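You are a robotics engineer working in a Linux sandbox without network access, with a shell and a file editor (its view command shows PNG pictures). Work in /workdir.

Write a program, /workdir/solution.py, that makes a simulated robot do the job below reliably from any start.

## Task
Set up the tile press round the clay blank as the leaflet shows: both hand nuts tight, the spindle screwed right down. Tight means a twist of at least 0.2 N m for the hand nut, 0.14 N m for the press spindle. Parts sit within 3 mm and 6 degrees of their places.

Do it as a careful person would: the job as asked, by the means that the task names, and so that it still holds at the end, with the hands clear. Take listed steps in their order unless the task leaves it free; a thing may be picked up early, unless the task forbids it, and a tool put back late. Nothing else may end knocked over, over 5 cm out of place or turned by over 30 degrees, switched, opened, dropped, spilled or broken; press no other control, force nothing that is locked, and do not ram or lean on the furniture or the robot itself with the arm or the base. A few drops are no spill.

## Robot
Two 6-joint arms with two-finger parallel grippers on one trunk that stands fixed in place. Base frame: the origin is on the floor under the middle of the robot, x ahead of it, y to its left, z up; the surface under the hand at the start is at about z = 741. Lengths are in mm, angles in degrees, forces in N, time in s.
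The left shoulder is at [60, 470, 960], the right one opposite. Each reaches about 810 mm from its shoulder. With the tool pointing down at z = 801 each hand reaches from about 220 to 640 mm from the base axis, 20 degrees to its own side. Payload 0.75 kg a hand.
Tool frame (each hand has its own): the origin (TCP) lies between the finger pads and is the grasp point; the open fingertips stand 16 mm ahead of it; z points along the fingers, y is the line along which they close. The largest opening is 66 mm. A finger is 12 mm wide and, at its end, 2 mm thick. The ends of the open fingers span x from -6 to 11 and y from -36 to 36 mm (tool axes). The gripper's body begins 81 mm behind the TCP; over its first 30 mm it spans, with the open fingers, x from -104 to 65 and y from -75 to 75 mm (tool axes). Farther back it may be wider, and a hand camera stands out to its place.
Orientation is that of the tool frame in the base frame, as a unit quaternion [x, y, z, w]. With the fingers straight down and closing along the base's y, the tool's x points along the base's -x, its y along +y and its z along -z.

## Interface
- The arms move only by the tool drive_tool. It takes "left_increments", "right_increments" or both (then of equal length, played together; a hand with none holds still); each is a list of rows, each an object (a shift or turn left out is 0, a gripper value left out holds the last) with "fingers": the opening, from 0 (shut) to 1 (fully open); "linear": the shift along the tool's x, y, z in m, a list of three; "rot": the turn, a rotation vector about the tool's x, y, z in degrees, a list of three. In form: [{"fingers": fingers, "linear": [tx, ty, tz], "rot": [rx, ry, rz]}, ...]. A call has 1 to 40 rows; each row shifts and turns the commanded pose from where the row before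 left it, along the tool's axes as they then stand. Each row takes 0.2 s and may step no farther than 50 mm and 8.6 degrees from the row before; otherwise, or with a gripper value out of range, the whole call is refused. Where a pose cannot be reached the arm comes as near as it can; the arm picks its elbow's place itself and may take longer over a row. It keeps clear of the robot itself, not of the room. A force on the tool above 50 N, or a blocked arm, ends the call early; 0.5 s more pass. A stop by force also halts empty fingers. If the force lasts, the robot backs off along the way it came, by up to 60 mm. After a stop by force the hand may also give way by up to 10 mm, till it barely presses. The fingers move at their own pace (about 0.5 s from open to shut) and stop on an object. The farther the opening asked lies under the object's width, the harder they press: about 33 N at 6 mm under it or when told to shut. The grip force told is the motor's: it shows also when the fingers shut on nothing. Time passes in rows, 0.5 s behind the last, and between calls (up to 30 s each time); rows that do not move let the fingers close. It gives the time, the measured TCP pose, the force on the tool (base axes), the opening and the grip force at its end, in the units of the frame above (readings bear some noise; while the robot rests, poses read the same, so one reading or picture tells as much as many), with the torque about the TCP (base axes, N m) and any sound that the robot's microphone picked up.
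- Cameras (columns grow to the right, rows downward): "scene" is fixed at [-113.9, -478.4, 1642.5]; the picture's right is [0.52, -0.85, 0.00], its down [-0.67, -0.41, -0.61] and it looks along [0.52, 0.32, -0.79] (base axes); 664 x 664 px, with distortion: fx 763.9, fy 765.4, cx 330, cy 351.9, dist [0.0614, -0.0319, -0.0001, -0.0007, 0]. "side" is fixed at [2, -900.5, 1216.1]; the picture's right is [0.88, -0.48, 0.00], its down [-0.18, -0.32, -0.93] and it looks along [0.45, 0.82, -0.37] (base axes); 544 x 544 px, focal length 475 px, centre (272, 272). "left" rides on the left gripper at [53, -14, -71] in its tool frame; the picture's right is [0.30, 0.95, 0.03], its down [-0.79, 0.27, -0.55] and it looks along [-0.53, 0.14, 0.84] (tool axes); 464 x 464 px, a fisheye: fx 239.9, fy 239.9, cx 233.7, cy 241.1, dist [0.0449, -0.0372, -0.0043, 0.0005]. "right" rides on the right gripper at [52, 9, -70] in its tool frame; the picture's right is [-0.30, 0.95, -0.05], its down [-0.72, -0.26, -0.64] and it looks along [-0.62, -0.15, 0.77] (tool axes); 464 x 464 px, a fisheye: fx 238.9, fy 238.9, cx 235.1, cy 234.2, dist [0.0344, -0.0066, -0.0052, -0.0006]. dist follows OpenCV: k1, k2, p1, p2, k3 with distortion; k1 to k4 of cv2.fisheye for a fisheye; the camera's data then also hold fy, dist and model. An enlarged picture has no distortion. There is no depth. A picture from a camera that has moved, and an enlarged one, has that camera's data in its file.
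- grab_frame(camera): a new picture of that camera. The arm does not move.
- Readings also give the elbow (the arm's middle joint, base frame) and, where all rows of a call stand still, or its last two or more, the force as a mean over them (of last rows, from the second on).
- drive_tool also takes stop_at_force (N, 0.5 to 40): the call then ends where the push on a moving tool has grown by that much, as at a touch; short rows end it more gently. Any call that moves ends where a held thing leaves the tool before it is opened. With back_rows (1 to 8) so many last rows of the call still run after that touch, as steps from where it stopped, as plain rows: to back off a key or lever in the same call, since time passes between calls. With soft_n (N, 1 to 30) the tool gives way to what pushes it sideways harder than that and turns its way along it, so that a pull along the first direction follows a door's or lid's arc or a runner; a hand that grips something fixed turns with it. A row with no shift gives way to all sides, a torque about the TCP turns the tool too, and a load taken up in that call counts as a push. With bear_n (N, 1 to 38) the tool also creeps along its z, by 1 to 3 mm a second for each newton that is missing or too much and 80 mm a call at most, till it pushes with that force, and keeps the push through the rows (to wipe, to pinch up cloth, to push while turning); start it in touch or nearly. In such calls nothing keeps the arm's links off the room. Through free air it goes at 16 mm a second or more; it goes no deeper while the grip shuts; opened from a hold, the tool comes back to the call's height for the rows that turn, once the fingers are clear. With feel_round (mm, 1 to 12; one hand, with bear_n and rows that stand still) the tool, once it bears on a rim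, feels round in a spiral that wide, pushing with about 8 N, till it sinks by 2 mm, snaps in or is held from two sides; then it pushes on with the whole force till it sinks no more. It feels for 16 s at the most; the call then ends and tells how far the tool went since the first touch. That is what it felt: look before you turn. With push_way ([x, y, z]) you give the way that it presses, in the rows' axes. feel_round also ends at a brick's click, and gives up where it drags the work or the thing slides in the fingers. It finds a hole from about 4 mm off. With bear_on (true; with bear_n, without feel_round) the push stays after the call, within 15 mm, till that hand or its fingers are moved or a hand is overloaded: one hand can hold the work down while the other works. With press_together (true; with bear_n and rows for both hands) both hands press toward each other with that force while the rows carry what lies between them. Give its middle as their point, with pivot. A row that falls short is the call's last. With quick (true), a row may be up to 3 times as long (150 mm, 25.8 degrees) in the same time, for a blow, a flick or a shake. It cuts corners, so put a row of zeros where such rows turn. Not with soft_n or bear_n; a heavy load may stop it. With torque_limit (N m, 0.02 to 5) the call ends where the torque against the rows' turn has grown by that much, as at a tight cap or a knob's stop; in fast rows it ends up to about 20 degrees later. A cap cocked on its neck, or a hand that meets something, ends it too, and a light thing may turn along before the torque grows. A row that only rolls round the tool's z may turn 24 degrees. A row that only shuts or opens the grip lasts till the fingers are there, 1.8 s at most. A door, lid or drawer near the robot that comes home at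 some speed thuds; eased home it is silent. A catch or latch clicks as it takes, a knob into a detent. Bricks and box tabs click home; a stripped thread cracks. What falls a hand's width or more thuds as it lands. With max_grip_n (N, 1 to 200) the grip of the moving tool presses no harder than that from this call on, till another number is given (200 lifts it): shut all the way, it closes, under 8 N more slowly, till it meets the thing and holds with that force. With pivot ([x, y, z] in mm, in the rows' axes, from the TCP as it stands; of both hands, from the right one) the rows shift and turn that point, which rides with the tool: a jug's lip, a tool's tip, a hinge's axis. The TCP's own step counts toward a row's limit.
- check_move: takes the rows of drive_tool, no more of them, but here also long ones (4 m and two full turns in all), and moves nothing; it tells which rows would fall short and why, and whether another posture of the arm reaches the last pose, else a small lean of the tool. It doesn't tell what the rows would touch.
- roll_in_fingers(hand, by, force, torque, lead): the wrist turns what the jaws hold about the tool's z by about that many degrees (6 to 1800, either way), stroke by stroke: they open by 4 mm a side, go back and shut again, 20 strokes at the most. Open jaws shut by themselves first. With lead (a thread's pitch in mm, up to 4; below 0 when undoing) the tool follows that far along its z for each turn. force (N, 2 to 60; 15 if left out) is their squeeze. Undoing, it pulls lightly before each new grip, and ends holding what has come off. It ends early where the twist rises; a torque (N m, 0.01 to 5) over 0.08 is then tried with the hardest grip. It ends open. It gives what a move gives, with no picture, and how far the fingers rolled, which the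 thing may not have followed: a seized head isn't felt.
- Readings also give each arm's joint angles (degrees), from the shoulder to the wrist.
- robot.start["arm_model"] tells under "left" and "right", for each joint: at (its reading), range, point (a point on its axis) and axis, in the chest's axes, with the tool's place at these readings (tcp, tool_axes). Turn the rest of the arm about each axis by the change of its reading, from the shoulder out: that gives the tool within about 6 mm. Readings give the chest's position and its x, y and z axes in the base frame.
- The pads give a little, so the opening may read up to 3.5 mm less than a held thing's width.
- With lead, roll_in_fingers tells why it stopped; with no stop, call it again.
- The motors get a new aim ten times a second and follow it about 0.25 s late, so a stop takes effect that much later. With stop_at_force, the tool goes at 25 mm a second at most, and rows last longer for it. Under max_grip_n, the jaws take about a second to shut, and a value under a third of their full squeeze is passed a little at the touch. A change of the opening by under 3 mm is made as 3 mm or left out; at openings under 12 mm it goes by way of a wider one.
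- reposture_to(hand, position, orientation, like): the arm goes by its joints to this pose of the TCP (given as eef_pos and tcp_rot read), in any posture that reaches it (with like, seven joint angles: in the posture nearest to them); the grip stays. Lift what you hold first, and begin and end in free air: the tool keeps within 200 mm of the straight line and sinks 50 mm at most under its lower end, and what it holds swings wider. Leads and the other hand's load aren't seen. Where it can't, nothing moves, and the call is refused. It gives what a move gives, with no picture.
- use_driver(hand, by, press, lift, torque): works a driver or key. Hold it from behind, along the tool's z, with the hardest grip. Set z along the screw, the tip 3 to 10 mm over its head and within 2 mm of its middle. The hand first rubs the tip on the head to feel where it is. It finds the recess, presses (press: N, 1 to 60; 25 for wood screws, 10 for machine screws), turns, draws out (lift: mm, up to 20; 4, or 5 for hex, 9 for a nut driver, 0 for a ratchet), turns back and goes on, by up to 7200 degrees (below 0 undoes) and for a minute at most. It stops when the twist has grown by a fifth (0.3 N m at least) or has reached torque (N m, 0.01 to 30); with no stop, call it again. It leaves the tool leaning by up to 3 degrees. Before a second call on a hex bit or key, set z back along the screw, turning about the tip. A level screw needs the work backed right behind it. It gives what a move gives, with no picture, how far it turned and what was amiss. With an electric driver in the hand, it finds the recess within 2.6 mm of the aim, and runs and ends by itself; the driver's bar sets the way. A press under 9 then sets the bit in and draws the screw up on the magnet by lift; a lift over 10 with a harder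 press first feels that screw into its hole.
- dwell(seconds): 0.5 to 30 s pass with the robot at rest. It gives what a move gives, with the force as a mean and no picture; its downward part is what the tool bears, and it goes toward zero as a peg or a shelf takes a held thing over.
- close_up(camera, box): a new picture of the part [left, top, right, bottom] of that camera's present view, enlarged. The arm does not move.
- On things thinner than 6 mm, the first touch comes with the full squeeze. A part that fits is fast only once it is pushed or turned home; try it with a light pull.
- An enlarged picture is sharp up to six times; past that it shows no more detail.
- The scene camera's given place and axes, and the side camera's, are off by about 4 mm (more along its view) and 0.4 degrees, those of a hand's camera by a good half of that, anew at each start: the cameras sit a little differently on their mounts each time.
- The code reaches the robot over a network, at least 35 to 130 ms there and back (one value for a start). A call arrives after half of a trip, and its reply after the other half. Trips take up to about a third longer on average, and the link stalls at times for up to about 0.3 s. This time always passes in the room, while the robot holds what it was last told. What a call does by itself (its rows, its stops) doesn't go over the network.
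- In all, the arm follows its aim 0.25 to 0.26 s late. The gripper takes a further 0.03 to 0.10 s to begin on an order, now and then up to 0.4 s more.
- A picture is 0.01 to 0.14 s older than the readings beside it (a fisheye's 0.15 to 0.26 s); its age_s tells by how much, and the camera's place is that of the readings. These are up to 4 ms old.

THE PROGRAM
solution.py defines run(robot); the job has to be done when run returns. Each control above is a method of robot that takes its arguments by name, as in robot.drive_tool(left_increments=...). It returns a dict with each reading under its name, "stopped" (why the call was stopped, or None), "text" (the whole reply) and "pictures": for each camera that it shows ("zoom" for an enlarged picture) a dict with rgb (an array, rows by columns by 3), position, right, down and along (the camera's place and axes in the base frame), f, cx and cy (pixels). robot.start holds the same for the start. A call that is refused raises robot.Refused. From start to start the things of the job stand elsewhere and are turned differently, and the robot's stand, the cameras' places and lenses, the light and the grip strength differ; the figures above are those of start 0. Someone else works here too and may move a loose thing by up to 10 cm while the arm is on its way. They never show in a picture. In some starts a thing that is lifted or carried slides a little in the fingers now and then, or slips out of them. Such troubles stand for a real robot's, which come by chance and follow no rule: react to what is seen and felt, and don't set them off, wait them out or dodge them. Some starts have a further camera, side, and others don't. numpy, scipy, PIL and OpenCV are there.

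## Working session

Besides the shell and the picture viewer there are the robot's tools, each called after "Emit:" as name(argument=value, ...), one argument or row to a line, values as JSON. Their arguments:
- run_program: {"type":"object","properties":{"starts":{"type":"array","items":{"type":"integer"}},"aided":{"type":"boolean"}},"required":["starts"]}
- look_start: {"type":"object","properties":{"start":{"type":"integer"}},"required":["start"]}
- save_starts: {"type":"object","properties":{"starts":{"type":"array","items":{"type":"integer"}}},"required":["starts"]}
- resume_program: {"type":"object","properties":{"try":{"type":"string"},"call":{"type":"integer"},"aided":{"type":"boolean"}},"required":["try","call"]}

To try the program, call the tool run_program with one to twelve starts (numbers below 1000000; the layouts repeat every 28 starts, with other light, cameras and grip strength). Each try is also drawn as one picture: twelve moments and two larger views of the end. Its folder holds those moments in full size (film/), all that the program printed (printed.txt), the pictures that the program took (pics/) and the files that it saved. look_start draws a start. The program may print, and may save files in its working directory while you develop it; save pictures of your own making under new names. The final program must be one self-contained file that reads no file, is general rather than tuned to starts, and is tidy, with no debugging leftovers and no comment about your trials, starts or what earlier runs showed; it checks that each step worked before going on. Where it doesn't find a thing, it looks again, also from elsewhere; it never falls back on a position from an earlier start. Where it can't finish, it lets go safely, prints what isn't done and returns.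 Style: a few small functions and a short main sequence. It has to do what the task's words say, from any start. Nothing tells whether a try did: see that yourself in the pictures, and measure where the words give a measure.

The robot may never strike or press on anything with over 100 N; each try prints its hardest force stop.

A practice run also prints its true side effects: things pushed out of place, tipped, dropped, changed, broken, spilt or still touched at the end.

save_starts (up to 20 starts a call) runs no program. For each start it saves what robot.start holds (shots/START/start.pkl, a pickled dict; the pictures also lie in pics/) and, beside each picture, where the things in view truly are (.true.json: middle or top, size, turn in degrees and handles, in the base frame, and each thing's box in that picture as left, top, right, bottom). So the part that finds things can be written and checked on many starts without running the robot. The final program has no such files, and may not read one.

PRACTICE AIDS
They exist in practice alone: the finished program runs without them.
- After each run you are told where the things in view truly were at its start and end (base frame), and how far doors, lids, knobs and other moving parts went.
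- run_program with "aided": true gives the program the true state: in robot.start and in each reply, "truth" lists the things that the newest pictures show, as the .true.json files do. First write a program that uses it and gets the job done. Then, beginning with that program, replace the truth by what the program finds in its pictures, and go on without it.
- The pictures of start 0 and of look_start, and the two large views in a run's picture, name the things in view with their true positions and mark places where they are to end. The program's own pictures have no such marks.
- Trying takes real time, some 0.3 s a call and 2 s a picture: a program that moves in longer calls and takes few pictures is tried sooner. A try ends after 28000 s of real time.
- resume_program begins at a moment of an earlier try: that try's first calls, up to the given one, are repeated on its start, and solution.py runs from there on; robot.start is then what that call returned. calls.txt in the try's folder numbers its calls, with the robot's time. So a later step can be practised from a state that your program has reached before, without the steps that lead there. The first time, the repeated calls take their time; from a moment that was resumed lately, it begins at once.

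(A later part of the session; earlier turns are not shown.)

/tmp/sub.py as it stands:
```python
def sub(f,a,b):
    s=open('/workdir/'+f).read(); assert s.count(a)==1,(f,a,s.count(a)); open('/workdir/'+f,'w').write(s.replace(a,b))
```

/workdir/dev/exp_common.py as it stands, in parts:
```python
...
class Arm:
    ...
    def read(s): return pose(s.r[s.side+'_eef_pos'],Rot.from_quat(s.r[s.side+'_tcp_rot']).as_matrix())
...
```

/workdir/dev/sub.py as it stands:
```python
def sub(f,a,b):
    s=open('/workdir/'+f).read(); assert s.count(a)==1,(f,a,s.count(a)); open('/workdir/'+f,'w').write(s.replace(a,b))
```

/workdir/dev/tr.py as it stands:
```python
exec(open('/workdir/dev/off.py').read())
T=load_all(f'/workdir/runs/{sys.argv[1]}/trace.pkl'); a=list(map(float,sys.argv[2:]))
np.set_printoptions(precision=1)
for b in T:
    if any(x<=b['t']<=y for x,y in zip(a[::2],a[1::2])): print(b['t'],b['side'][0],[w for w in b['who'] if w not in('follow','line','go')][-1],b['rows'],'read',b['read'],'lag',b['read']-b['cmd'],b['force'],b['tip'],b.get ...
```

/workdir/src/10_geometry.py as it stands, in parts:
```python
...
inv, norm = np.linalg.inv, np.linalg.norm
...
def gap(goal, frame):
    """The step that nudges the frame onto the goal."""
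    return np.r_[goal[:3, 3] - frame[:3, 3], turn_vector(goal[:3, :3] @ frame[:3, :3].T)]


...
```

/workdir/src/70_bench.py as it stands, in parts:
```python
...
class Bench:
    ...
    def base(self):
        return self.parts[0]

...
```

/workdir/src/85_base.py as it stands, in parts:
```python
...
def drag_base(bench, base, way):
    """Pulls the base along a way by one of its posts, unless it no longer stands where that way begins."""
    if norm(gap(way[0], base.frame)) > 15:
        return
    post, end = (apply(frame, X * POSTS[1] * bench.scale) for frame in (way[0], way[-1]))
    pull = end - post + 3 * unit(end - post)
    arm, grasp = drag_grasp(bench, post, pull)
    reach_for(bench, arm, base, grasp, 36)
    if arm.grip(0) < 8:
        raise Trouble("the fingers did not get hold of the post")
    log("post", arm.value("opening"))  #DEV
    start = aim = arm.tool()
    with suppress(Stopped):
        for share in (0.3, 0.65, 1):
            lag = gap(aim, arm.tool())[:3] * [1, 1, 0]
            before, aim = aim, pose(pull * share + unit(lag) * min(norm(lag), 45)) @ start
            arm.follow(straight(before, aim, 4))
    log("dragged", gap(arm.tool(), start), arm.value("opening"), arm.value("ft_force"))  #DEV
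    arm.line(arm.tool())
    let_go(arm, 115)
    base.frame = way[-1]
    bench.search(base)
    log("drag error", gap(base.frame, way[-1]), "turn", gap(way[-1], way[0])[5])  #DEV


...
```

```bash
cd /workdir && cat src/45_parts.py src/60_detect.py
```

```text
# ---------------------------------------------------------------- the parts (sizes at a scale of 1)

HOLES, POSTS = (-38.0, 38.0), (-75.0, 75.0)
PLATE_TOP, POST_TOP, STUD_TOP, PIN_FOOT, PIN_LENGTH = 20.3, 96.0, 124.5, 7.5, 46.0
PINS_IN_HOLDER = box((-20, 20), [0], [4.5])
PETALS = [((ring(1, corners=12) * [7.3, 3.6] + [12, 0]) @ turn(Z * angle)[:2, :2], 13) for angle in range(0, 360, 45)]
SHAPES = {
    "base": ([(rect(200, 100), 0, PLATE_TOP)] + [(ring(9, x), PLATE_TOP, POST_TOP) for x in POSTS]
             + [(ring(4, x, 16), POST_TOP, STUD_TOP) for x in POSTS], [(ring(4.2, x), PLATE_TOP) for x in HOLES]),
    "crossbar": ([(rect(190, 32), 0, 15.3), (ring(12), 15.3, 19)], [(ring(6.4), 19)] + [(ring(4.7, x), 15.3) for x in POSTS]),
    "punch": ([(rect(45.2, 45.2), 0, 9.6), (ring(11), 9.6, 28)],),
    "mould": ([(rect(100, 56), 0, 20)], [(rect(46.8, 46.8), 20)] + [(ring(4.65, x), 20) for x in HOLES],
              [(rect(27, 56, x), 0, 20) for x in (-36.5, 36.5)] + [(rect(46, 5, 0, y), 0, 20) for y in (-25.5, 25.5)]),
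    "pin holder": ([(rect(80, 44), 0, 20)], [(ring(5.2, x), 20) for x in (-20, 20)]),
    "clay": ([(rect(43, 43), 0, 11)],),
    "spindle holder": ([(rect(70, 70), 0, 40)],),
    "die": ([(rect(100, 56), 0, 9), (rect(45, 45), 9, 13)], PETALS + [(ring(4.65, x), 9) for x in HOLES]),
    "spindle": ([(ring(3, corners=16), 0, 4.6), (ring(5.7, corners=96), 4.6, 41.5), (ring(9.3), 41.5, 46.3), (ring(6.7), 46.3, 65),
                 (ring(24.4), 65, 79)],),
    "nut": ([(ring(9), 0, 2.5), (ring(15, corners=8), 2.5, 16)], [(ring(4.35), 16)]),
    "pin": ([(ring(4, corners=20), 0.4, 44.8), (ring(2.9, corners=20), 45.2, PIN_LENGTH)],),
}
# Against the table's colour, as logarithms: brightness, red less green, green less blue; then their spreads.
TEAL, WOOD = ((-0.75, -0.35, -0.1), (0.35, 0.15, 0.2)), ((-0.5, 0.19, 0.3), (0.35, 0.1, 0.25))
BLACK, STEEL = ((-1.3, 0, -0.06), (0.5, 0.12, 0.15)), ((-0.6, 0, -0.03), (0.35, 0.1, 0.12))
COLOURS = {"base": TEAL, "crossbar": TEAL, "pin holder": WOOD, "spindle holder": WOOD, "nut": BLACK, "spindle": BLACK,
           "punch": ((-1, 0.92, 0.1), (0.4, 0.28, 0.5)), "clay": ((-0.5, 0.42, 0.15), (0.3, 0.16, 0.25)), "pin": STEEL,
           "die": ((-0.08, 0.03, 0.11), (0.3, 0.08, 0.12)), "mould": ((-0.32, 0, -0.07), (0.32, 0.08, 0.11))}
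# The ways in which a part may lie, as turns about its y axis; the usual one comes first.
RESTS = {"spindle": (73,), "spindle holder": (0, 90), "pin": (90, 0), "nut": (0, 90, 180), "clay": (0, 90), "punch": (0, 35, 123)}
# How many ways round its z axis a part looks the same.
FOLDS = {"clay": 4, "punch": 4, "spindle holder": 4, "nut": 8, "spindle": 24, "pin": 12}
# Where the fingers take a part: x and z on it, the pose of that spot from the fingertips, its width, the ways round,
# and whether that grip is firm enough to put the part into the press.
ROUND, BOTH_WAYS, CROSSWISE = range(0, 360, 15), (0, 180), (90, 270)
ASKEW = [way + angle for way in BOTH_WAYS for angle in range(-45, 46, 15)]
GRIPS = {
    "pin": [(0, 28, shift(), 8, ROUND[::2], True)],
    "clay": [(0, 3.8, shift(), 43, ROUND[::6], True)],
    "punch": [(0, 18, shift(z=-3), 22, ROUND, True)],
    "crossbar": [(0, 6, shift(), 32, BOTH_WAYS, True)] + [(0, 7, spin(cant, X), 32, BOTH_WAYS, False) for cant in (-13, 13)],
    "die": [(0, 3.5, shift(x), 56, BOTH_WAYS, True) for x in (0, 8)] + [(0, 9.3, shift(), 45, CROSSWISE, False)],
    "mould": [(0, 7, shift(x), 56, BOTH_WAYS, True) for x in (0, 8)] + [(x, 10, shift(), 27, CROSSWISE, False) for x in (-36.5, 36.5)],
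    "nut": [(0, 7, shift(-3.5), 27.7, ROUND[::3], True)],
    "base": [(x, 54, shift(z=-22), 18, ROUND, False) for x in POSTS],
    "spindle": [(0, 71, shift(-2, 0, -3), 48, ASKEW, True), (0, 32, shift(z=-4), 11, ASKEW, False)],
}
SQUEEZE = {"clay": 4.0}


class Part:
    """A thing on the table. Once it is in the press, place is its pose in the base's frame.
    Nests are poses in a hole or on a stud into which it may fall by itself."""

    def __init__(self, kind, scale, frame=None):
        self.kind, self.scale, self.frame, self.place, self.nests, self.known_grasps = kind, scale, frame, None, {}, None
        self.shape = Shape(scale, *SHAPES[kind])
        self.alone = [(self.shape, np.eye(4))]
        self.twins = [spin(angle) for angle in range(0, 360, 360 // FOLDS.get(kind, 2))]
        self.rests = [self.lying(spin(angle, Y)) for angle in RESTS.get(kind, (0,))]

    def lying(self, axes):
        """The pose with these axes that has the middle over the origin and the lowest point at height 0."""
        return shift(*-apply(axes, self.shape.middle)[:2], -apply(axes, self.shape.points)[:, 2].min()) @ axes

    def may_rest(self):
        """The ways in which it may be laid down: the one nearest to how it is turned now, and the more usual ones."""
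        return self.rests[:np.argmax([rest[2, :3] @ self.frame[2, :3] for rest in self.rests]) + 1]

    @property
    def middle(self):
        return apply(self.frame, self.shape.middle)

    @property
    def points(self):
        return apply(self.frame, self.shape.points)

    @property
    def solids(self):
        return placed(self.shape.solids, self.frame)

    def grasps(self, arm):
        """The tool's poses, in the part's frame, in which the hand can take it; the width and firmness of each."""
        if self.known_grasps is None:
            found, attitudes = [], np.array([np.eye(4)] + self.rests)
            for x, z, spot, width, yaws, firm in GRIPS[self.kind]:
                hand, pinch = arm.hand_points(width * self.scale + 9), TIP @ spot
                for yaw, lean in product(yaws, range(-180, 180, 5)):
                    corner = Z * 4.8 * abs(np.sin(np.radians(lean))) * (spot[2, 3] == 0)
                    frame = pose(self.scale * (X * x + Z * z) + corner) @ spin(yaw) @ spin(lean, Y) @ DOWN @ inv(pinch)
                    if (attitudes @ frame)[:, 2, 2].min() < -0.45:
                        room = distance(apply(frame, hand), self.shape.solids)
                        found += [(frame, width * self.scale, firm)] * all(room > 0.04 * (TIP[2, 3] - hand[:, 2]))
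            self.known_grasps = [np.array(column) for column in zip(*found)]
        return self.known_grasps


# ---------------------------------------------------------------- finding things

CORNER, FAR_CORNER, CELL = np.array([140.0, -620.0]), np.array([860.0, 680.0]), 2.0
GROUND = ground_grid(CORNER, FAR_CORNER, CELL, 0)
FLAT_SLACK = (10, 10, 1.5, 0.3, 0.3, 10)
ROUND_A_PIN = np.r_[box(range(-24, 25, 12), (-12, 12), [0]), box((-31, 31), (-4, 4), [0])]


def cells(points):
    """The index into a map of the ground for each point."""
    index = ((points[..., :2] - CORNER) / CELL + 0.5).astype(np.int32)
    return np.clip(index[..., 0], 0, GROUND.shape[0] - 1), np.clip(index[..., 1], 0, GROUND.shape[1] - 1)


def footprint(points):
    corners = cv2.convexHull(np.stack(cells(points)[::-1], -1))
    return cv2.fillConvexPoly(np.zeros(GROUND.shape[:2], np.uint8), corners, 1) > 0


def grown(area, margin):
    disc = cv2.getStructuringElement(cv2.MORPH_ELLIPSE, (2 * int(margin / CELL) + 1,) * 2)
    return cv2.dilate(area.astype(np.float32), disc).astype(area.dtype)


def top_view(views, z):
    """The views joined into one from above, sharp at this height, in colours relative to the table's."""
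    grid, total, weights = GROUND + Z * z, np.full(GROUND.shape, -5e-7), 1e-7
    for view in views:
        rgb, seen = view.colours(grid)
        colours, steep = np.log(rgb + np.float32(8)), unit(view.eye - grid)[..., 2]
        below = colours[seen & (steep > 0.65) & (abs(grid[..., 0] - 450) < 200) & (abs(grid[..., 1] - 80) < 420)]
        if len(below) > 500:
            table = np.median(below[below[:, 2] >= np.median(below[:, 2])], 0)
            weight = (steep ** 12 * cv2.blur(np.float32(~grown(~seen, 10)), (7, 7)))[..., None]
            total, weights = total + (colours - table) * weight, weights + weight
    return np.float32(total / weights @ np.array([[1 / 3, 1, 0], [1 / 3, -1, 1], [1 / 3, 0, -1]]))


def edge_maps(top):
    """For eight directions of an edge, how clearly the top view shows one."""
    down, across = (cv2.Sobel(top, cv2.CV_32F, *way) / 8 for way in ((0, 1), (1, 0)))
    for angle in np.radians(np.arange(8, dtype=np.float32) * 22.5):
        c, s = np.cos(angle), np.sin(angle)
        strength = np.maximum(norm(across * c - down * s, axis=2) - norm(down * c + across * s, axis=2), 0)
        yield cv2.blur(cv2.dilate(strength ** 2 / (strength ** 2 + 0.025 ** 2), np.ones((3, 3))), (3, 3))


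def pattern_mean(maps, offsets):
    """For each cell, the mean of the maps' values, each taken at its offset from that cell."""
    return sum(np.roll(values, -np.round(offset[:2] / CELL).astype(int), (0, 1)) for values, offset in zip(maps, offsets)) / len(offsets)


def evenness(top, offsets):
    """For each cell, how alike the colours are at these offsets from it."""
    colours = top / np.float32([0.3, 0.1, 0.1])
    return np.exp((pattern_mean(repeat(colours), offsets) ** 2 - pattern_mean(repeat(colours ** 2), offsets)).sum(2))


def proposals(part, rest, views, table, allowed):
    """The poses at which the part, lying this way, best matches the top view, each with its match in colour.
    A pin mirrors any colour, so it is told by the even ground round it instead."""
    level = np.median(part.shape.visible(rest, Z * 1e4)[0][:, 2])
    top, (colour, spread) = top_view(views, table + level), COLOURS[part.kind]
    edges, alike = list(edge_maps(top)), np.float32(np.exp(-0.5 * (((top - colour) / spread) ** 2).sum(2)))
    bulk = skin(max(part.shape.pieces, key=lambda piece: ConvexHull(piece).volume), 6)
    inner = apply(rest, 0.75 * bulk + 0.25 * bulk.mean(0))[::len(bulk) // 30 + 1]
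    upright = abs(rest[2, 2]) > 0.99
    angles = np.arange(0, 360 / len(part.twins) if upright else 360, min(10, 700 / np.ptp(part.shape.points)))
    scores, hues = [], []
    for angle in angles:
        points, ways, _ = part.shape.visible(spin(angle) @ rest, Z * 1e4)
        use = np.flatnonzero((abs(ways[:, 2]) < 0.7) & (abs(points[:, 2] - level) < 25))
        use = use[::len(use) // 90 + 1]
        outline = pattern_mean([edges[round(heading(way) / 22.5) % 8] for way in ways[use]], points[use])
        hues.append(pattern_mean(repeat(alike), apply(spin(angle), inner)))
        if part.kind == "pin":
            hues[-1] *= evenness(top, apply(spin(angle), ROUND_A_PIN))
        scores.append(hues[-1] * outline ** 2 * allowed)
    scores = np.array(scores)
    for _ in range(4 if upright else 12):
        k, *cell = np.unravel_index(scores.argmax(), scores.shape)
        yield pose(GROUND[tuple(cell)] + Z * table) @ spin(angles[k]) @ rest, hues[k][tuple(cell)]
        similar = np.cos(np.radians(angles - angles[k])) > (-2 if upright else 0.9)
        scores[similar[:, None, None] & (norm(GROUND - GROUND[tuple(cell)], axis=2) < 16)] = 0


def facing(views, point, count=4):
    """The views that show this point best."""
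    seen = [v for v in views if v.contains(v.project(point), 25)[0] and not hidden(point[None], v.eye, v.fingers(), -3)[0]]
    return sorted(seen, key=lambda view: norm(view.eye - point))[:count]


def settle_on_table(part, views, frame, reach, blockers=()):
    """The pose of a part that lies on the table within reach of this pose, and the share of its edges found."""
    centre, steps = pose(apply(frame, part.shape.middle)), np.linspace(-reach, reach, 19)
    turned = [centre @ spin(k * 120 / np.ptp(part.shape.points)) @ inv(centre) @ frame for k in range(-2, 3)]
    frame = slide(views, part.shape, turned, box(steps, steps, [0]), blockers)
    return fit(views, part.alone, frame, FLAT_SLACK, 3, blockers)


def table_area(top):
    """Where the table is: within the long straight edges at which the darker floor ends."""
    area, slope = np.ones(GROUND.shape[:2], bool), np.stack(np.gradient(cv2.blur(top[..., 0], (3, 3))), -1)
    for inward in (0, 90):
        rises = []
        for angle in np.arange(inward - 20, inward + 20, 0.5):
            normal = turn(Z * angle)[:, 0]
            depth = np.int32((GROUND @ normal + 1200) / CELL)
            rise = np.bincount(depth.ravel(), (np.clip(slope @ normal[:2], -0.1, 0.1) * np.clip(2 * top[..., 0] + 2.2, 0, 1)).ravel())
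            rises.append((rise.max(), depth > rise.argmax()))
        rise, inside = max(rises, key=lambda found: found[0])
        DEBUG[inward] = rise  #DEV
        area &= inside | (rise < 4)
    return area


def come_to_rest(part, frame, surface):
    """The pose, raised and tipped so that the part's middle is as low as this map of heights allows."""
    points, centre = apply(frame, part.shape.points), pose(apply(frame, part.shape.middle))
    x, y, _ = (points - centre[:3, 3]).T
    rise, *slopes = linprog([1, 0, 0], np.c_[-np.ones(len(x)), -y, x], points[:, 2] - surface[cells(points)],
                            bounds=[(None, None), (-0.8, 0.8), (-0.8, 0.8)]).x
    return nudged(centre, np.r_[0, 0, rise, np.degrees(np.arctan(slopes)), 0]) @ inv(centre) @ frame


def settle_on_things(part, views, frame, surface, blockers):
    """The pose of a part that lies on or against other things near this pose, and the share of its edges found."""
    steps = np.linspace(-8, 8, 9)
    guesses = [come_to_rest(part, pose(step) @ frame, surface) for step in box((-5, 5), (-5, 5), [0])]
    return fit(views, part.alone, slide(views, part.shape, guesses, box(steps, steps, steps), blockers), (8, 8, 8, 4, 4, 8), 5, blockers)


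def wrong_face(part, view, frame):
    """Whether a nut in this pose would show its bright steel boss where the picture doesn't, or the other way round."""
    if part.kind != "nut" or abs(frame[2, 2]) < 0.7:
        return False
    rings = [at_height(ring(radius), 16 * (frame[2, 2] > 0)) for radius in (6.7, 11.5)]
    inner, outer = view.colours(apply(frame, part.scale * np.array(rings)))[0].mean((1, 2))
    DEBUG["boss"] = inner, outer  #DEV
    return (inner > 1.25 * outer + 4) != (frame[2, 2] < 0)


def detect(part, rest, views, table, allowed, others, surface=None):
    """The likeliest pose of a part that lies this way within the allowed area, and how sure it is.
    It is sought on the table, or on a surface that is given as a map of heights."""
    blockers, best = [solid for other in others for solid in other.solids], (rest, 0.0)
    taken = np.any([footprint(other.points) for other in others], 0)
    level, allowed = (table, allowed & ~taken) if surface is None else (table + 15, allowed & grown(surface > table, 80))
    for frame, hue in proposals(part, rest, views, level, allowed):
        near = facing(views, apply(frame, part.shape.middle))
        if near:
            frame, score = (settle_on_table(part, near, frame, 9, blockers) if surface is None
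                            else settle_on_things(part, near, frame, surface, blockers))
            room = allowed[cells(apply(frame, part.shape.middle))] and distance(apply(frame, part.shape.points), blockers).min() > -4
            if room and not wrong_face(part, near[0], frame):
                DEBUG.setdefault("cand", []).append((part.kind, frame, score, hue, DEBUG.get("boss")))  #DEV
                best = max(best, (frame, score * min(1.0, 2 * hue) - 0.08 * (surface is not None)), key=lambda found: found[1])
    return best


def measure_scale(parts, views):
    """The parts' true scale and the table's height, from where the parts seem to be in each view."""
    sights = []
    for part in parts:
        found = [(*fit([view], part.alone, part.frame, (20, 20, 20, 0.3, 0.3, 3), 8), view.eye) for view in views]
        found = sorted(found, key=lambda item: -item[1] / norm(item[2] - part.middle))[:6]
        sights.append([(eye, frame[:3, 3] - eye) for frame, _, eye in found])
    eyes, rays = np.moveaxis(sights, 2, 0)
    ratios = np.arange(0.9, 1.1, 0.001)
    places = eyes + ratios[:, None, None, None] * rays
    best = norm(places - np.median(places, 2, keepdims=True), axis=3).sum((1, 2)).argmin()
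    DEBUG["scale"] = places[best][0], 0  #DEV
    return parts[0].scale * ratios[best], np.median(places[best, ..., 2])
```

```bash
cd /workdir && grep -n "drag" runs/026_start14/log.txt | head -20; cat dev/hooks.py; cat dev/build.sh
```

```text
17:73 drags 2.46 [4]
18:73 drags 2.46 [4]
19:73 drags 2.46 [4]
20:73 drags 2.46 [4]
21:73 drags 2.46 [4]
22:73 drags 2.46 [4]
23:73 drags 2.46 [4]
24:73 drags 2.46 [4]
25:73 drags 2.46 [4]
26:73 drags 2.46 [4]
27:73 drags 2.46 [4]
28:73 drags 2.46 [4]
29:73 drags 2.46 [4]
30:73 drags 2.46 [4]
31:73 drags 2.46 [4]
32:73 drags 2.46 [4]

import pickle, traceback, time, os
def dev_begin(bench):
    robot=bench.robot
    LOGFILE.append(open('log.txt','w')); DEBUG['t']=lambda:max(a.reply['t'] for a in bench.arms); n=[0]; saved=[]
    def rec(v): return dict(side=v.arm.side,joints=v.joints,opening=v.opening,frame=v.frame,pic=dict(rgb=v.rgb,f=v.focal[0],fy=v.focal[1],cx=v.centre[0],cy=v.centre[1],model=None if v.fisheye is None else 'fisheye',dist=v.fisheye))
    def tour(views):
        saved.extend(rec(v) for v in views); pickle.dump(dict(start=robot.start,views=saved,brackets=[a.bracket for a in bench.arms]),open('survey.pkl','wb'))
    def snap_(tag,view,*groups):
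        img=view.rgb[...,::-1].copy()
        for (members,frame,blockers),col in zip(groups,((0,255,0),(255,0,255))):
            for k,(sh,loc) in enumerate(members):
                b=list(blockers)+[s for j,(s2,l2) in enumerate(members) if j!=k for s in placed(s2.solids,frame@l2)]
                for p in view.outline(sh,frame@loc,b)[1]: cv2.circle(img,tuple(int(v) for v in p*16),10,col,-1,cv2.LINE_AA,4)
        n[0]+=1; cv2.putText(img,f"{n[0]} {tag} t{int(DEBUG['t']())}",(4,16),0,.55,(0,255,255),1)
        cv2.imwrite(f's{n[0]:03d}.jpg',img,[cv2.IMWRITE_JPEG_QUALITY,88]); log('   snap',n[0])
        r=rec(view); r['pic']['rgb']=cv2.imencode('.jpg',view.rgb,[cv2.IMWRITE_JPEG_QUALITY,97])[1]
        with open('snaps.pkl','ab') as f: pickle.dump(dict(n=n[0],tag=tag,view=r,state=dev_state(bench)),f)
    def trace(a,rows):
        with open('trace.pkl','ab') as f: pickle.dump(dict(t=a.reply['t'],side=a.side,cmd=a.joints(a.aim),read=a.joints(),angles=a.value('joint angles'),force=a.value('ft_force'),rows=len(rows),who=[fr.name for fr in traceback.extract_stack()[-6:-2]],tip=apply(a.tool(),TIP[:3,3])),f)
    def searched(b,part,views):
        with open('searches.pkl','ab') as f: pickle.dump(dict(part=b.parts.index(part),state=dev_state(b)|dict(area=np.packbits(b.area),clutter=np.packbits(b.clutter>0)),views=[rec(v) for v in views],truth=robot.grab_frame(camera=views[0].arm.side).get('truth') if DEBUG.get('search_truth') else None),f)
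    DEBUG.update(searched=searched,tour=tour,snap=snap_,trace=trace)
def dev_state(bench):
    return dict(t=DEBUG['t'](),table=bench.table,scale=bench.scale,parts=[(p.kind,p.frame,p.place) for p in bench.parts],arms=[{k:getattr(a,k) for k in('trim','bracket','ways','aim','hold')}|{'load':bench.parts.index(a.load) if a.load else None} for a in bench.arms])
def dev_mark(bench,tag):
    log('MARK',tag)
    with open('marks.pkl','ab') as f: pickle.dump((tag,dev_state(bench)|dict(area=np.packbits(bench.area),clutter=np.packbits(bench.clutter>0))),f)
def dev_restore(bench,st):
    bench.table,bench.scale=st['table'],st['scale']; bench.parts=[]
    for k,f,pl in st['parts']: bench.parts.append(Part(k,bench.scale,f)); bench.parts[-1].place=pl
    if 'area' in st:
        un=lambda b:np.unpackbits(b)[:GROUND[...,0].size].reshape(GROUND.shape[:2])>0
        bench.area,bench.clutter=un(st['area']),np.float32(50*un(st['clutter']))
    for a,d in zip(bench.arms,st['arms']):
        a.__dict__.update(d); a.calibrated=True; a.load=None if d['load'] is None else bench.parts[d['load']]
def dev_truth(bench,arm,*names):
    if 'truth' not in bench.robot.start or not DEBUG.get('aided',1): return
    r=bench.robot.grab_frame(camera=arm.side)
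    for t in r.get('truth',[]):
        if any(n in t['name'] and 'holder' not in t['name'] for n in names): log('   TRUTH',t['name'],t['centre'],t.get('yaw'),t.get('tilt'),t.get('foot_top_z'),{k:v for k,v in t.items() if k not in('name','centre','yaw','tilt','foot_top_z','size','box')})
def load_all(path):
    out=[]
    with open(path,'rb') as f:
        try:
            while True: out.append(pickle.load(f))
        except EOFError: return out
def dev_resume(robot,survey,*states):
    now=robot.start; robot.start=pickle.load(open(f'/workdir/runs/{survey}/survey.pkl','rb'))['start']
    bench=Bench(robot); dev_begin(bench); pickle.dump(dict(start=robot.start,views=[]),open('survey.pkl','wb'))
    for a in bench.arms: a.reply=now
    for st in states: dev_restore(bench,st)
    return bench
def said(arm): return ' / '.join(l for l in arm.reply['text'].split('\n') if not l.startswith(('left_','right_','chest','t:')) and 'joints allow' not in l).replace('; the commanded pose is now the measured one','').replace('since the first touch','').replace('it sank and bears again, or is held from two sides','SANK').replace('stopped in row','row')
DEBUG['said']=said; DEBUG['truth']=dev_truth
def mark(run,tag): return [m[1] for m in load_all(f'/workdir/runs/{run}/marks.pkl') if m[0]==tag][-1]
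DEBUG['mark']=dev_mark; DEBUG['begin']=dev_begin
#!/bin/bash
cd /workdir; cat src/*.py "$@" > solution.py; python3 -c "import ast;ast.parse(open('solution.py').read())"
```

```bash
cd /workdir && python3 - <<'E'
exec(open('dev/sub.py').read())
sub('src/85_base.py',"    if norm(gap(way[0], base.frame)) > 15:\n","    if min(norm(gap(way[0] @ twin, base.frame)) for twin in base.twins) > 15:\n")
E
grep -n "TROUBLE\|MARK\|plan" runs/026_start17/log.txt | cut -c1-220; cat runs/026_start17/printed.txt
```

```text
16:71 MARK survey
18:71 plan die 0.0 now 0.0 direct 0.0 arm 0 goal [530.   435.   745.61] lean 0.16 0.0 w 55.97
40:145 TROUBLE the left arm does not get to [518.  83. 895.]
78:249 MARK step 0 pin
79:249 plan pin 0.06 now 0.03 direct 0.06 arm 0 goal [464.36 214.54 753.05] lean 9.94 10.37 w 8.0
111:295 MARK step 1 pin
112:295 plan pin 0.06 now 0.03 direct 0.06 arm 0 goal [458.11 291.33 754.17] lean 9.8 10.12 w 8.0
143:338 MARK step 2 die
144:338 plan die 0.0 now 0.0 direct 0.0 arm 0 goal [460.82 251.43 767.34] lean 0.19 0.06 w 55.97
174:378 MARK step 3 mould
175:378 plan mould 0.18 now 0.15 direct 0.18 arm 0 goal [461.41 251.29 776.34] lean 9.95 9.8 w 55.97
208:430 MARK step 4 clay
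209:430 plan clay 1.03 now 0.0 direct 4.51 arm 1 via [305.   -60.   745.61] lean 0.04 0.0 w 42.98
226:464 plan clay 0.37 now 0.36 direct 0.37 arm 0 goal [462.21 251.35 793.59] lean 5.08 4.84 w 42.98
239:494 TROUBLE the left arm was stopped: stopped in row 8 (left hand): the held thing left the tool; the commanded pose is now the measured one
246:591 plan clay 0.34 now 0.33 direct 0.34 arm 0 goal [462.21 251.35 793.59] lean 5.06 4.84 w 42.98
273:638 MARK step 5 punch
274:638 plan punch 1.16 now 0.0 direct 3.7 arm 1 via [ 320.   -105.    745.61] lean 0.08 0.0 w 21.99
290:671 plan punch 0.46 now 0.4 direct 0.46 arm 0 goal [462.61 250.78 791.2 ] lean 15.08 14.75 w 21.99
320:723 MARK step 6 crossbar
321:723 plan crossbar 0.05 now 0.03 direct 0.05 arm 0 goal [461.54 250.54 842.46] lean 10.05 9.56 w 31.99
353:767 MARK step 7 nut
354:767 plan nut 0.0 now 0.0 direct 0.0 arm 0 goal [467.41 176.63 863.82] lean 0.03 0.16 w 27.69
357:773 TROUBLE the nut is not where it was
362:786 plan nut 0.03 now 0.03 direct 0.03 arm 0 goal [467.41 176.63 863.82] lean 5.02 4.84 w 27.69
440:937 MARK step 8 nut
441:937 plan nut 0.98 now 0.73 direct 0.98 arm 0 goal [455.89 326.51 864.54] lean 30.01 29.99 w 27.69
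530:1090 MARK step 9 spindle
531:1090 plan spindle 2.02 now 0.0 direct 1000.31 arm 1 via [ 310.23 -186.47  749.82] lean 1.9 2.0 w 47.98
547:1125 plan spindle 1.29 now 0.82 direct 1.29 arm 0 goal [460.75 251.65 830.92] lean 48.03 24.6 w 47.98
Trying again, as the left arm does not get to [518.  83. 895.].
Trying again, as the left arm was stopped: stopped in row 8 (left hand): the held thing left the tool; the commanded pose is now the measured one.
Trying again, as the nut is not where it was.
The press is set up.
```

```bash
cd /workdir && cat src/20_shapes.py src/30_view.py src/50_calibrate.py
```

```text
# ---------------------------------------------------------------- shapes

BEVEL = 0.3


def ring(radius, x=0.0, corners=32):
    angles = (np.arange(corners) + 0.5) * 2 * np.pi / corners
    return np.c_[x + radius * np.cos(angles), radius * np.sin(angles)]


def rect(length, width, x=0.0, y=0.0):
    return np.array([[1, 1], [-1, 1], [-1, -1], [1, -1]]) * [length / 2, width / 2] + [x, y]


def box(xs, ys, zs):
    return np.array([[x, y, z] for x in xs for y in ys for z in zs], float)


def at_height(outline, z):
    return np.c_[outline, np.full(len(outline), float(z))]


def hull(points):
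    """A convex solid, as rows of outward normal and offset."""
    return np.unique(ConvexHull(points).equations.round(4), axis=0)


def prism(outline, low, high):
    outline = outline[::max(1, len(outline) // 16)]
    return np.r_[at_height(outline, low), at_height(outline, high)]


def skin(corners, spacing):
    """Points spread over the surface of the convex solid with these corners."""
    shares = np.array([[a, b, 24 - a - b] for a in range(25) for b in range(25 - a)]) / 24
    points = (shares @ corners[ConvexHull(corners).simplices]).reshape(-1, 3)
    return np.r_[corners, points[np.unique((points / spacing).round(), axis=0, return_index=True)[1]]]


def placed(solids, frame):
    back = inv(frame)
    return [planes @ back for planes in solids]


def distance(points, solids):
    """Roughly how far each point is outside the nearest solid."""
    return np.min([(points @ s[:, :3].T + s[:, 3]).max(1) for s in solids] + [np.full(len(points), 1e3)], 0)


def hidden(points, eye, solids, inset=0.4):
    """Which points the solids hide from the eye."""
    result = np.zeros(len(points), bool)
    for planes in solids:
        near = points @ planes[:, :3].T + planes[:, 3] + inset
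        far = planes[:, :3] @ eye + planes[:, 3] + inset
        cross = near / (near - far + 1e-9)
        enter = np.where(near > 0, np.where(far > 0, 2, cross), 0).max(1)
        leave = np.where((near <= 0) & (far > 0), cross, 1).min(1)
        result |= enter < leave
    return result


def edge_samples(start, end, face_a, face_b, smooth=False, weight=1.0):
    """Points on an edge: place, direction, both faces' normals, whether it's on a curved wall, weight."""
    length = norm(end - start)
    count = max(1, int(round(min(length / 2, 2.5 * np.sqrt(length)))))
    points = start + np.outer((np.arange(count) + 0.5) / count, end - start)
    return np.c_[points, np.tile(np.r_[(end - start) / length, face_a, face_b, smooth, weight], (count, 1))]


def prism_edges(outline, low, high):
    foot, top = at_height(outline, low + BEVEL), at_height(outline, high - BEVEL)
    walls = unit(np.cross(top - np.roll(top, 1, 0), Z))
    for i, wall in enumerate(walls):
        yield edge_samples(top[i - 1], top[i], Z, wall)
        yield edge_samples(foot[i - 1], foot[i], -Z, wall, weight=0.6)
        yield edge_samples(foot[i - 1], top[i - 1], walls[i - 1], wall, smooth=len(outline) > 8)


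def mark_edges(outline, z):
    points = at_height(outline, z)
    return [edge_samples(points[i - 1], points[i], Z, Z) for i in range(len(points))]


class Shape:
    """Upright prisms (outline, low, high) with marks (outline, height) such as holes on their tops.
    Where a prism is hollow or not convex, walls gives the convex prisms that stand in for them all."""

    def __init__(self, scale, prisms, marks=(), walls=None):
        prisms, marks, walls = ([[scale * term for term in item] for item in items] for items in (prisms, marks, walls or prisms))
        self.edges = np.vstack([e for p in prisms for e in prism_edges(*p)] + [e for m in marks for e in mark_edges(*m)])
        self.pieces = [prism(*wall) for wall in walls]
        self.solids = [hull(piece) for piece in self.pieces]
        self.points = np.vstack([skin(piece, 10) for piece in self.pieces])
        self.middle = Z * self.points[:, 2].max() / 2

    def visible(self, frame, eye, blockers=()):
        """Places, directions and weights of the edge points that the eye sees."""
        local = apply(inv(frame), eye)
        sight = unit(local - self.edges[:, :3])
        front_a, front_b = (sight * self.edges[:, 6:9]).sum(1) > 0, (sight * self.edges[:, 9:12]).sum(1) > 0
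        edges = self.edges[np.where(self.edges[:, 12] > 0, front_a != front_b, front_a | front_b)]
        edges = edges[~hidden(edges[:, :3], local, self.solids)]
        edges = edges[~hidden(apply(frame, edges[:, :3]), eye, blockers)]
        return apply(frame, edges[:, :3]), edges[:, 3:6] @ frame[:3, :3].T, edges[:, 13]


# ---------------------------------------------------------------- pictures

def camera_pose(picture):
    axes = np.array([picture["right"], picture["down"], picture["along"]]).T
    return pose(picture["position"], Rotation.from_matrix(axes).as_matrix())


class View:
    """A picture from a hand's camera, with the state of the arm that took it."""

    def __init__(self, arm, picture):
        self.arm, self.joints, self.opening = arm, arm.joints(), float(arm.value("opening"))
        self.frame = arm.tool() @ arm.mount
        self.rgb, self.size = picture["rgb"], len(picture["rgb"])
        self.focal = np.array([picture["f"], picture.get("fy", picture["f"])])
        self.centre = np.array([picture["cx"], picture["cy"]])
        self.fisheye = picture["dist"] if picture.get("model") == "fisheye" else None
        self.slopes = {}

    @property
    def eye(self):
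        return self.frame[:3, 3]

    @property
    def tool(self):
        return self.frame @ inv(self.arm.mount)

    def fingers(self):
        return [s for side in JAWS for s in placed(JAWS[side], self.tool @ shift(y=side * self.opening / 2))]

    def project(self, points):
        local = (np.atleast_2d(points) - self.eye) @ self.frame[:3, :3]
        gain = 1 / np.maximum(local[..., 2], 1e-3)
        if self.fisheye is not None:
            off = np.hypot(local[..., 0], local[..., 1]) + 1e-9
            angle = np.arctan2(off, local[..., 2])
            gain = angle * np.polyval([*self.fisheye[::-1], 1], np.minimum(angle, 1.2) ** 2) / off
        return local[..., :2] * gain[..., None] * self.focal + self.centre - 0.5

    def contains(self, pixels, border=3):
        inside = np.all((pixels > border) & (pixels < self.size - 1 - border), -1)
        return inside if self.fisheye is None else inside & (norm(pixels - self.centre, axis=-1) < 0.52 * self.size)

    def pixels_per_mm(self, point):
        return self.focal[0] / norm(point - self.eye)

    def open_area(self):
        """The pixels that the fingers leave free."""
        mask = np.ones((self.size, self.size), np.uint8)
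        for piece in self.arm.hand(self.opening)[:4]:
            points = apply(self.tool, np.linspace(piece[:, None], piece, 7).reshape(-1, 3))
            cv2.fillConvexPoly(mask, cv2.convexHull(np.clip(self.project(points), -9999, 9999).astype(np.int32)), 0)
        return cv2.erode(mask, np.ones((11, 11)))

    def colours(self, grid):
        """The colours at a grid of points, and which of them are in sight."""
        pixels = self.project(grid).astype(np.float32)
        seen = self.contains(pixels) & (cv2.remap(self.open_area(), pixels, None, cv2.INTER_NEAREST) > 0)
        return cv2.remap(self.rgb, pixels, None, cv2.INTER_CUBIC), seen & (pixels[..., 1] < 0.8 * self.size)

    def slope(self, blur):
        """Colour gradients along columns and rows, in units of the picture's grain."""
        if blur not in self.slopes:
            image = np.log(cv2.GaussianBlur(self.rgb.astype(np.float32), (0, 0), blur) + 40)
            pair = [cv2.Sobel(image, cv2.CV_32F, *way) / 8 for way in ((1, 0), (0, 1))]
            grain = 1.5 * np.median(norm(pair[0][::3, ::3], axis=2)) + 0.004 / blur
            self.slopes[blur] = [part / grain for part in pair]
        return self.slopes[blur]

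    def contrast(self, pixels, normals, blur):
        """Edge strength across the normals at rows of pixels."""
        grid = pixels.astype(np.float32)
        across, down = (cv2.remap(part, grid, None, cv2.INTER_LINEAR) for part in self.slope(blur))
        a, b = normals[:, :1, None].astype(np.float32), normals[:, 1:, None].astype(np.float32)
        crossing, along = norm(across * a + down * b, axis=2), norm(down * a - across * b, axis=2)
        return np.maximum(crossing - 1.2 * along, 0)

    def outline(self, shape, frame, blockers):
        """Visible edge points of a shape: places, pixels, normals in the picture and weights."""
        points, ways, weights = shape.visible(frame, self.eye, [*blockers, *self.fingers()])
        pixels = self.project(points)
        normals = unit(self.project(points + 0.2 * ways) - pixels)[:, ::-1] * [1, -1]
        keep = self.contains(pixels)
        return points[keep], pixels[keep], normals[keep], weights[keep]


def edge_offsets(view, pixels, normals, reach):
    """For each outline point the way to the likeliest edge along its normal, and that edge's clearness."""
    blur = 1.0 if reach < 8 else 1.6
    steps = np.arange(-np.ceil(reach) - 1, np.ceil(reach) + 2)
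    profile = view.contrast(pixels[:, None] + steps[:, None] * normals[:, None], normals, blur)
    before, middle, after = profile[:, :-2], profile[:, 1:-1], profile[:, 2:]
    clear = np.where((middle >= before) & (middle > after), middle ** 2 / (middle ** 2 + 6), 0)
    best = np.arange(len(pixels)), np.argmax(clear * np.exp(-1.5 * (steps[1:-1] / reach) ** 2), 1)
    peak = 0.5 * (after - before)[best] / np.maximum((2 * middle - before - after)[best], 1e-6)
    return steps[1:-1][best[1]] + np.clip(peak, -0.5, 0.5), clear[best]


def edge_equations(view, shape, frame, blockers, pivot, reach):
    """Normal equations for the nudge about the pivot that lays the shape on the picture's edges."""
    points, pixels, normals, weights = view.outline(shape, frame, blockers)
    if len(points) < 8:
        return np.zeros((6, 6)), np.zeros(6), np.zeros(2)
    offsets, clear = edge_offsets(view, pixels, normals, reach)
    rates = np.stack([((view.project(points + 0.1 * way) - pixels) * normals).sum(1) * 10 for way in (X, Y, Z)], 1)
    rates = np.c_[rates, np.radians(np.cross(points - pivot, rates))]
    trust = weights * clear / (1 + (offsets / (0.35 * reach)) ** 2) ** 2
    weighted = rates.T * trust / (0.5 * reach) ** 2
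    return weighted @ rates, weighted @ offsets, np.array([(weights * clear * (abs(offsets) < 2)).sum(), weights.sum()])


def fit(views, members, frame, slack, reach, blockers=(), axes=np.eye(3)):
    """Fits a rigid group of (shape, pose in the group) to the views. Gives its pose and the share of edges found.
    Slack tells how far it may shift along and turn about the axes, reach how far off its edges are sought."""
    basis = np.kron(np.eye(2), axes)
    start, stiffness = frame, basis / np.square(slack, dtype=float) @ basis.T
    widest = np.clip(reach * views[0].pixels_per_mm(frame[:3, 3]), 4, 40)
    for band in np.r_[np.geomspace(widest, 3, 2 + int(1.5 * np.log(widest))), 3]:
        solids = [placed(shape.solids, frame @ local) for shape, local in members]
        terms = [edge_equations(view, shape, frame @ local, sum(solids[:i] + solids[i + 1:], list(blockers)),
                                frame[:3, 3], band) for view in views for i, (shape, local) in enumerate(members)]
        matrix, vector, (found, total) = (sum(term) for term in zip(*terms))
        frame = nudged(frame, np.linalg.solve(matrix + stiffness, vector + stiffness @ gap(start, frame)))
    return frame, found / (total + 10)


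def best_of(fits, lead):
    """The first of these fits, unless another one's score leads by so much."""
    best = max(fits, key=lambda found: found[1])
    return best if best[1] > fits[0][1] + lead else fits[0]


def edges_met(view, shape, frame, shifts, blockers):
    """For each shift of the shape, the share of its outline that lies on edges of the picture."""
    points, _, normals, weights = (values[::len(values) // 120 + 1] for values in view.outline(shape, frame, blockers))
    if len(points) < 8:
        return np.zeros(len(shifts))
    contrast = view.contrast(view.project(points[:, None] + shifts), normals, 1.6)
    return weights @ (contrast ** 2 / (contrast ** 2 + 20)) / (weights.sum() + 10)


def slide(views, shape, frames, shifts, blockers=()):
    """Of these poses, each tried with all these shifts, the one at which the shape meets the most edges."""
    scores = np.array([sum(edges_met(view, shape, frame, shifts, blockers) for view in views) for frame in frames])
    k, i = np.unravel_index(scores.argmax(), scores.shape)
    return pose(shifts[i]) @ frames[k]


# ---------------------------------------------------------------- calibration

NOMINAL_TABLE = 741.0
FINGERTIPS = box((0, 10), (-40, 40), (-10, 20))
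FINGER_EDGES = [((-0.43, -0.16, 16.07), (-22.46, 5.91, -46.05)), ((-0.43, -0.16, 16.07), (9.23, 0, 16.67)),
                ((9.23, 0, 16.67), (23.57, 8.07, -58.96)), ((8.94, 1.78, 16.76), (15.84, 15.89, -16.5))]


class OpenFingers:
    """The edges of the open fingers, to be fitted like a shape."""

    def __init__(self, opening):
        self.solids = []
        self.edges = np.vstack([edge_samples(*((np.array(ends) + Y * opening / 2) * [1, side, 1]), Z, Z)
                                for ends in FINGER_EDGES for side in (1, -1)])

    def visible(self, frame, eye, blockers):
        return apply(frame, self.edges[:, :3]), self.edges[:, 3:6] @ frame[:3, :3].T, self.edges[:, 13]


def calibrate_camera(view):
    """Finds where the camera truly sits on its hand, from the fingers in its picture."""
    fingers, shifts = OpenFingers(view.opening), box(np.arange(-7, 7.1, 0.7), np.arange(-7, 7.1, 0.7), range(-10, 11))
    rough = slide([view], fingers, [view.tool], shifts @ view.tool[:3, :3].T)
    found, score = fit([view], [(fingers, np.eye(4))], rough, [2, 2, 2, 0.02, 0.02, 0.02], 1.5)
    if score > 0.4:
        view.arm.bracket = pose(gap(inv(found) @ view.frame, view.arm.mount)[:3]) @ view.arm.bracket
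    return score > 0.4


def ground_grid(low, high, step, z):
    xs, ys = np.meshgrid(np.arange(low[0], high[0], step), np.arange(low[1], high[1], step), indexing="ij")
    return np.stack([xs, ys, np.full(xs.shape, float(z))], -1)


def landmarks(view):
    """Distinct spots on the table: where they seem to lie, their rays in the camera's axes and their looks."""
    low = np.maximum(view.eye[:2] - 380, (180, -520))
    grid = ground_grid(low, np.minimum(view.eye[:2] + 380, (900, 700)), 1, NOMINAL_TABLE + 8)
    rgb, seen = view.colours(grid)
    grey = np.log(rgb.mean(2, dtype=np.float32) + 20)
    grey = np.clip(150 + 190 * np.arcsinh(4 * (grey - cv2.blur(grey, (71, 71)))) / 3, 0, 255).astype(np.uint8)
    seen = cv2.erode((seen & (unit(view.eye - grid)[..., 2] > 0.6)).astype(np.uint8), np.ones((13, 13)))
    spots, looks = cv2.SIFT_create(1200, contrastThreshold=0.025).detectAndCompute(grey, seen)
    places = at_height(np.reshape([spot.pt[::-1] for spot in spots], (-1, 2)) + low - 0.25, grid[0, 0, 2])
    return places, unit(places - view.eye) @ view.frame[:3, :3], np.array([spot.angle for spot in spots]), looks


def shared_rays(first, second):
    """The rays of the landmarks that two views share."""
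    (places, rays, angles, looks), (other_places, other_rays, other_angles, other_looks) = first, second
    if min(len(places), len(other_places)) < 8:
        return np.zeros((0, 6))
    unlike = cdist(looks, other_looks)
    unlike[(cdist(places, other_places) > 120) | (np.cos(np.radians(angles[:, None] - other_angles)) < 0.9)] = 999
    ranked = np.sort(unlike, 1)
    mine = np.flatnonzero((ranked[:, 0] < 0.85 * ranked[:, 1]) & (ranked[:, 0] < 330))
    theirs = unlike.argmin(1)[mine]
    if len(mine) < 8:
        return np.zeros((0, 6))
    agree = cv2.estimateAffine2D(places[mine, :2], other_places[theirs, :2], ransacReprojThreshold=7)[1].ravel() > 0
    return np.c_[rays[mine], other_rays[theirs]][agree & (agree.sum() >= 7)]


def ray_meetings(frames, pairs, rays):
    """By how much each pair of rays misses, and where they come nearest."""
    eyes = frames[pairs, :3, 3]
    a, b = (np.einsum("nij,nj->ni", frames[pairs[:, k], :3, :3], rays[:, 3 * k:3 * k + 3]) for k in (0, 1))
    normal, baseline = np.cross(a, b), eyes[:, 1] - eyes[:, 0]
    depth = (np.cross(baseline, b) * normal).sum(1) / (normal ** 2).sum(1)
    return (baseline * unit(normal)).sum(1), eyes[:, 0] + a * depth[:, None]


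def calibrate_arms(arms, views):
    """Trims the joints' offsets till the views agree. Gives the table's rough height."""
    for view in views:
        view.frame = view.arm.tool(view.joints) @ view.arm.mount
    marks = [landmarks(view) for view in views]
    shared = {(i, j): shared_rays(marks[i], marks[j]) for i in range(len(views)) for j in range(i)
              if norm(views[i].eye - views[j].eye) > 40}
    pairs, rays = np.array([pair for pair in shared for _ in shared[pair]]), np.vstack(list(shared.values()))
    if len(rays) < 60:
        raise Trouble("the cameras show too little to calibrate the arms by")

    def frames(trims):
        for arm, trim in zip(arms, trims.reshape(2, -1)):
            arm.trim = trim
        return np.array([view.arm.tool(view.joints) @ view.arm.mount for view in views])

    trims, stiffness = np.zeros(24), np.diag(1 / np.tile([2] * 6 + [2] * 3 + [0.25] * 3, 2) ** 2)
    for scale in (20, 10, 6, 4, 2, 1.5, 1, 1, 1):
        miss, places = ray_meetings(frames(trims), pairs, rays)
        rates = np.array([ray_meetings(frames(trims + step), pairs, rays)[0] - miss for step in np.eye(24) / 1e3]) * 1e3
        weighted = rates * 0.25 / (scale ** 2 + miss ** 2)
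        trims = trims - np.linalg.solve(weighted @ rates.T + stiffness, weighted @ miss + stiffness @ trims)
    for view, frame in zip(views, frames(trims)):
        view.frame = frame
    DEBUG.update(miss=miss, pairs=pairs)  #DEV
    levels = NOMINAL_TABLE + np.arange(-16, 16.1, 0.5)
    return levels[np.exp(-((places[abs(miss) < 1.5, 2:] - levels) / 2.5) ** 2).sum(0).argmax()]
```

```bash
cd /workdir && sed -n 16,78p runs/026_start17/log.txt | cut -c1-220; sed -n 353,364p runs/026_start17/log.txt | cut -c1-220
```

```text
71 MARK survey
71 drags 3.59 [13, 13]
71 plan die 0.0 now 0.0 direct 0.0 arm 0 goal [530.   435.   745.61] lean 0.16 0.0 w 55.97
111 locate die 0.84 [-0.09 -0.06  0.02  0.18 -0.03 -0.02]
111    snap 1
113    lower [-1.73  0.32 -0.44 -0.13  0.16 -0.34]
114 locate die 0.8 [ 0.12 -0.2  -0.11  0.01  0.05  0.12]
114    snap 2
116    lower [-1.02  0.71  1.56 -0.01 -0.04 -0.2 ]
117 locate die 0.79 [-0.01  0.07 -0.34 -0.05 -0.08 -0.05]
117    snap 3
117 pick die off [-1.04  0.81  1.22 -0.06 -0.12 -0.26]
118 gripped 55.0 55.97 32.9
125 hold die 0.3 [-0.16  0.56  0.28  0.03 -0.3  -0.5 ] 0.75 [ 0.13  0.    4.71 -0.79  0.74 -0.56]
125    snap 4
127    lower [ 2.23 -0.83  1.83 -0.05 -0.08  0.32]
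132 locate die 0.84 [ 0.5   0.95 -1.52  0.04 -0.19  0.32]
132    snap 5
132 drags 2.59 [13, 13]
132 drag grasp 0.44 0 lean 5.16 along -1.0 [-66.5  115.18   0.  ]
142 locate base 0.76 [ 1.89 -1.66  0.61 -0.15  0.01 -0.01]
142    snap 6
144    lower [  3.61  -7.26 -11.78   0.3    0.39  -0.38]
145    lower [  4.88  -5.78 -12.11   0.67   0.71   0.02]
145 TROUBLE the left arm does not get to [518.  83. 895.]
145    TRUTH press base [528.0, 11.0, 808.0] -89.0 0 [745.0, 870.0] {}
157 search base 170 [0.42 0.78]
157    snap 7
157 drag grasp 0.45 0 lean 9.89 along -1.0 [-66.5  115.18   0.  ]
165 locate base 0.79 [ 1.36 -0.45  0.41  0.01 -0.03  0.14]
165    snap 8
168    lower [ 3.91 -2.03 -0.13 -0.51 -0.4  -0.11]
169    lower [ 1.99 -3.09 -3.54 -0.04  0.06 -0.05]
171    lower [ 1.5  -2.04 -0.82  0.09 -0.03  0.07]
172 locate base 0.75 [-0.76  0.75  0.49  0.33  0.11 -0.08]
172    snap 9
177    lower [ 0.17  0.54 -1.24  0.09  0.22  0.08]
178 locate base 0.35 [-0.87 -0.33  0.06 -0.11  0.24 -0.15]
178    snap 10
179 post 17.6
189 dragged [-67.98 108.46   0.46  -1.79  -0.16  -4.36] 17.9 [  5.  -16.2  -6.2]
203 search base 170 [0.44 0.85]
203    snap 11
203 drag error [-5.75 -8.42  0.03 -0.41 -0.17 -0.71] turn 15.52
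203 drags 1.42 [13]
203 drag grasp 0.0 0 lean 0.44 along 1.0 [  0. 133.   0.]
211 locate base 0.78 [-0.4   0.06  0.2   0.18 -0.    0.13]
211    snap 12
213    lower [ 0.96  1.43 -3.56  0.36  0.3   0.66]
214 locate base 0.7 [-0.03  0.03  0.37  0.05  0.07  0.12]
214    snap 13
219    lower [ 1.28  0.94 -0.28  0.09  0.01 -0.04]
220    lower [ 3.14 -1.22  0.92 -0.62 -0.66  0.29]
222    lower [ 0.8   0.1  -0.96 -0.02 -0.34  0.3 ]
223 locate base 0.53 [-0.66  0.65 -0.29  0.37  0.1  -0.26]
223    snap 14
224 post 17.6
235 dragged [  3.04 131.32  -0.55  -1.78   0.15  -4.33] 17.9 [  0.1 -13.7  -9.5]
249 search base 170 [0.42 0.82]
249    snap 15
249 drag error [ 2.99  4.85 -0.3  -0.35 -0.23 -2.45] turn -8.19
249 drags 0.02 []
249 MARK step 0 pin
767 MARK step 7 nut
767 plan nut 0.0 now 0.0 direct 0.0 arm 0 goal [467.41 176.63 863.82] lean 0.03 0.16 w 27.69
773 locate nut 0.06 [ 0.64  1.14 -0.04  0.02 -0.02 -0.05]
773    snap 88
773 TROUBLE the nut is not where it was
773    TRUTH hand nut [313.0, -165.0, 753.0] -66.0 0 [745.0, 761.0] {}
773    TRUTH hand nut [339.0, 398.0, 753.0] -116.0 0 [745.0, 761.0] {}
786 search nut 170 [  0.03   0.79  90.02   0.42 180.     0.  ]
786    snap 89
786 plan nut 0.03 now 0.03 direct 0.03 arm 0 goal [467.41 176.63 863.82] lean 5.02 4.84 w 27.69
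794 locate nut 0.7 [-0.4   0.45  0.27  0.02 -0.03 -1.9 ]
794    snap 90
```

```bash
cd /workdir && python3 dev/tr.py 026_start17 135 147 | cut -c1-250; dev/build.sh dev/hooks.py
```

```text
135.9 l grip 1 read [-3.9 34.  88.7 -0.9 53.8 -1.1] lag [-0.1  1.2  0.2 -0.1  0.   0.1] [-0.1 -0.9 -2.7] [527.6 437.  797.2] 
141.3 l travel 23 read [-42.2  59.   22.4   5.1  95.3 111. ] lag [-0.3  1.5 -1.1  0.6  0.2 -0.2] [ 3.7 -4.1  0.5] [511.   93.9 893.5] 
144.1 l lower 5 read [-41.4  59.5  21.8   4.4  93.9 110.9] lag [ 0.2  1.8 -3.   0.2  2.2  0.2] [-0.6 -0.3 -0.8] [519.   93.6 891.4] 
145.4 l lower 4 read [-41.6  57.8  25.    4.3  91.8 110.9] lag [0.2 0.1 0.2 0.1 0.1 0.2] [ 0.4 -0.6  0.1] [517.7  92.1 891.7] 
146.4 l grip 1 read [-41.6  57.7  25.7   4.3  90.9 110.8] lag [ 0.1  0.7  0.6  0.1 -0.7  0.1] [ 5.1 -3.9 -0.5] [518.6  91.1 889.4] 
```

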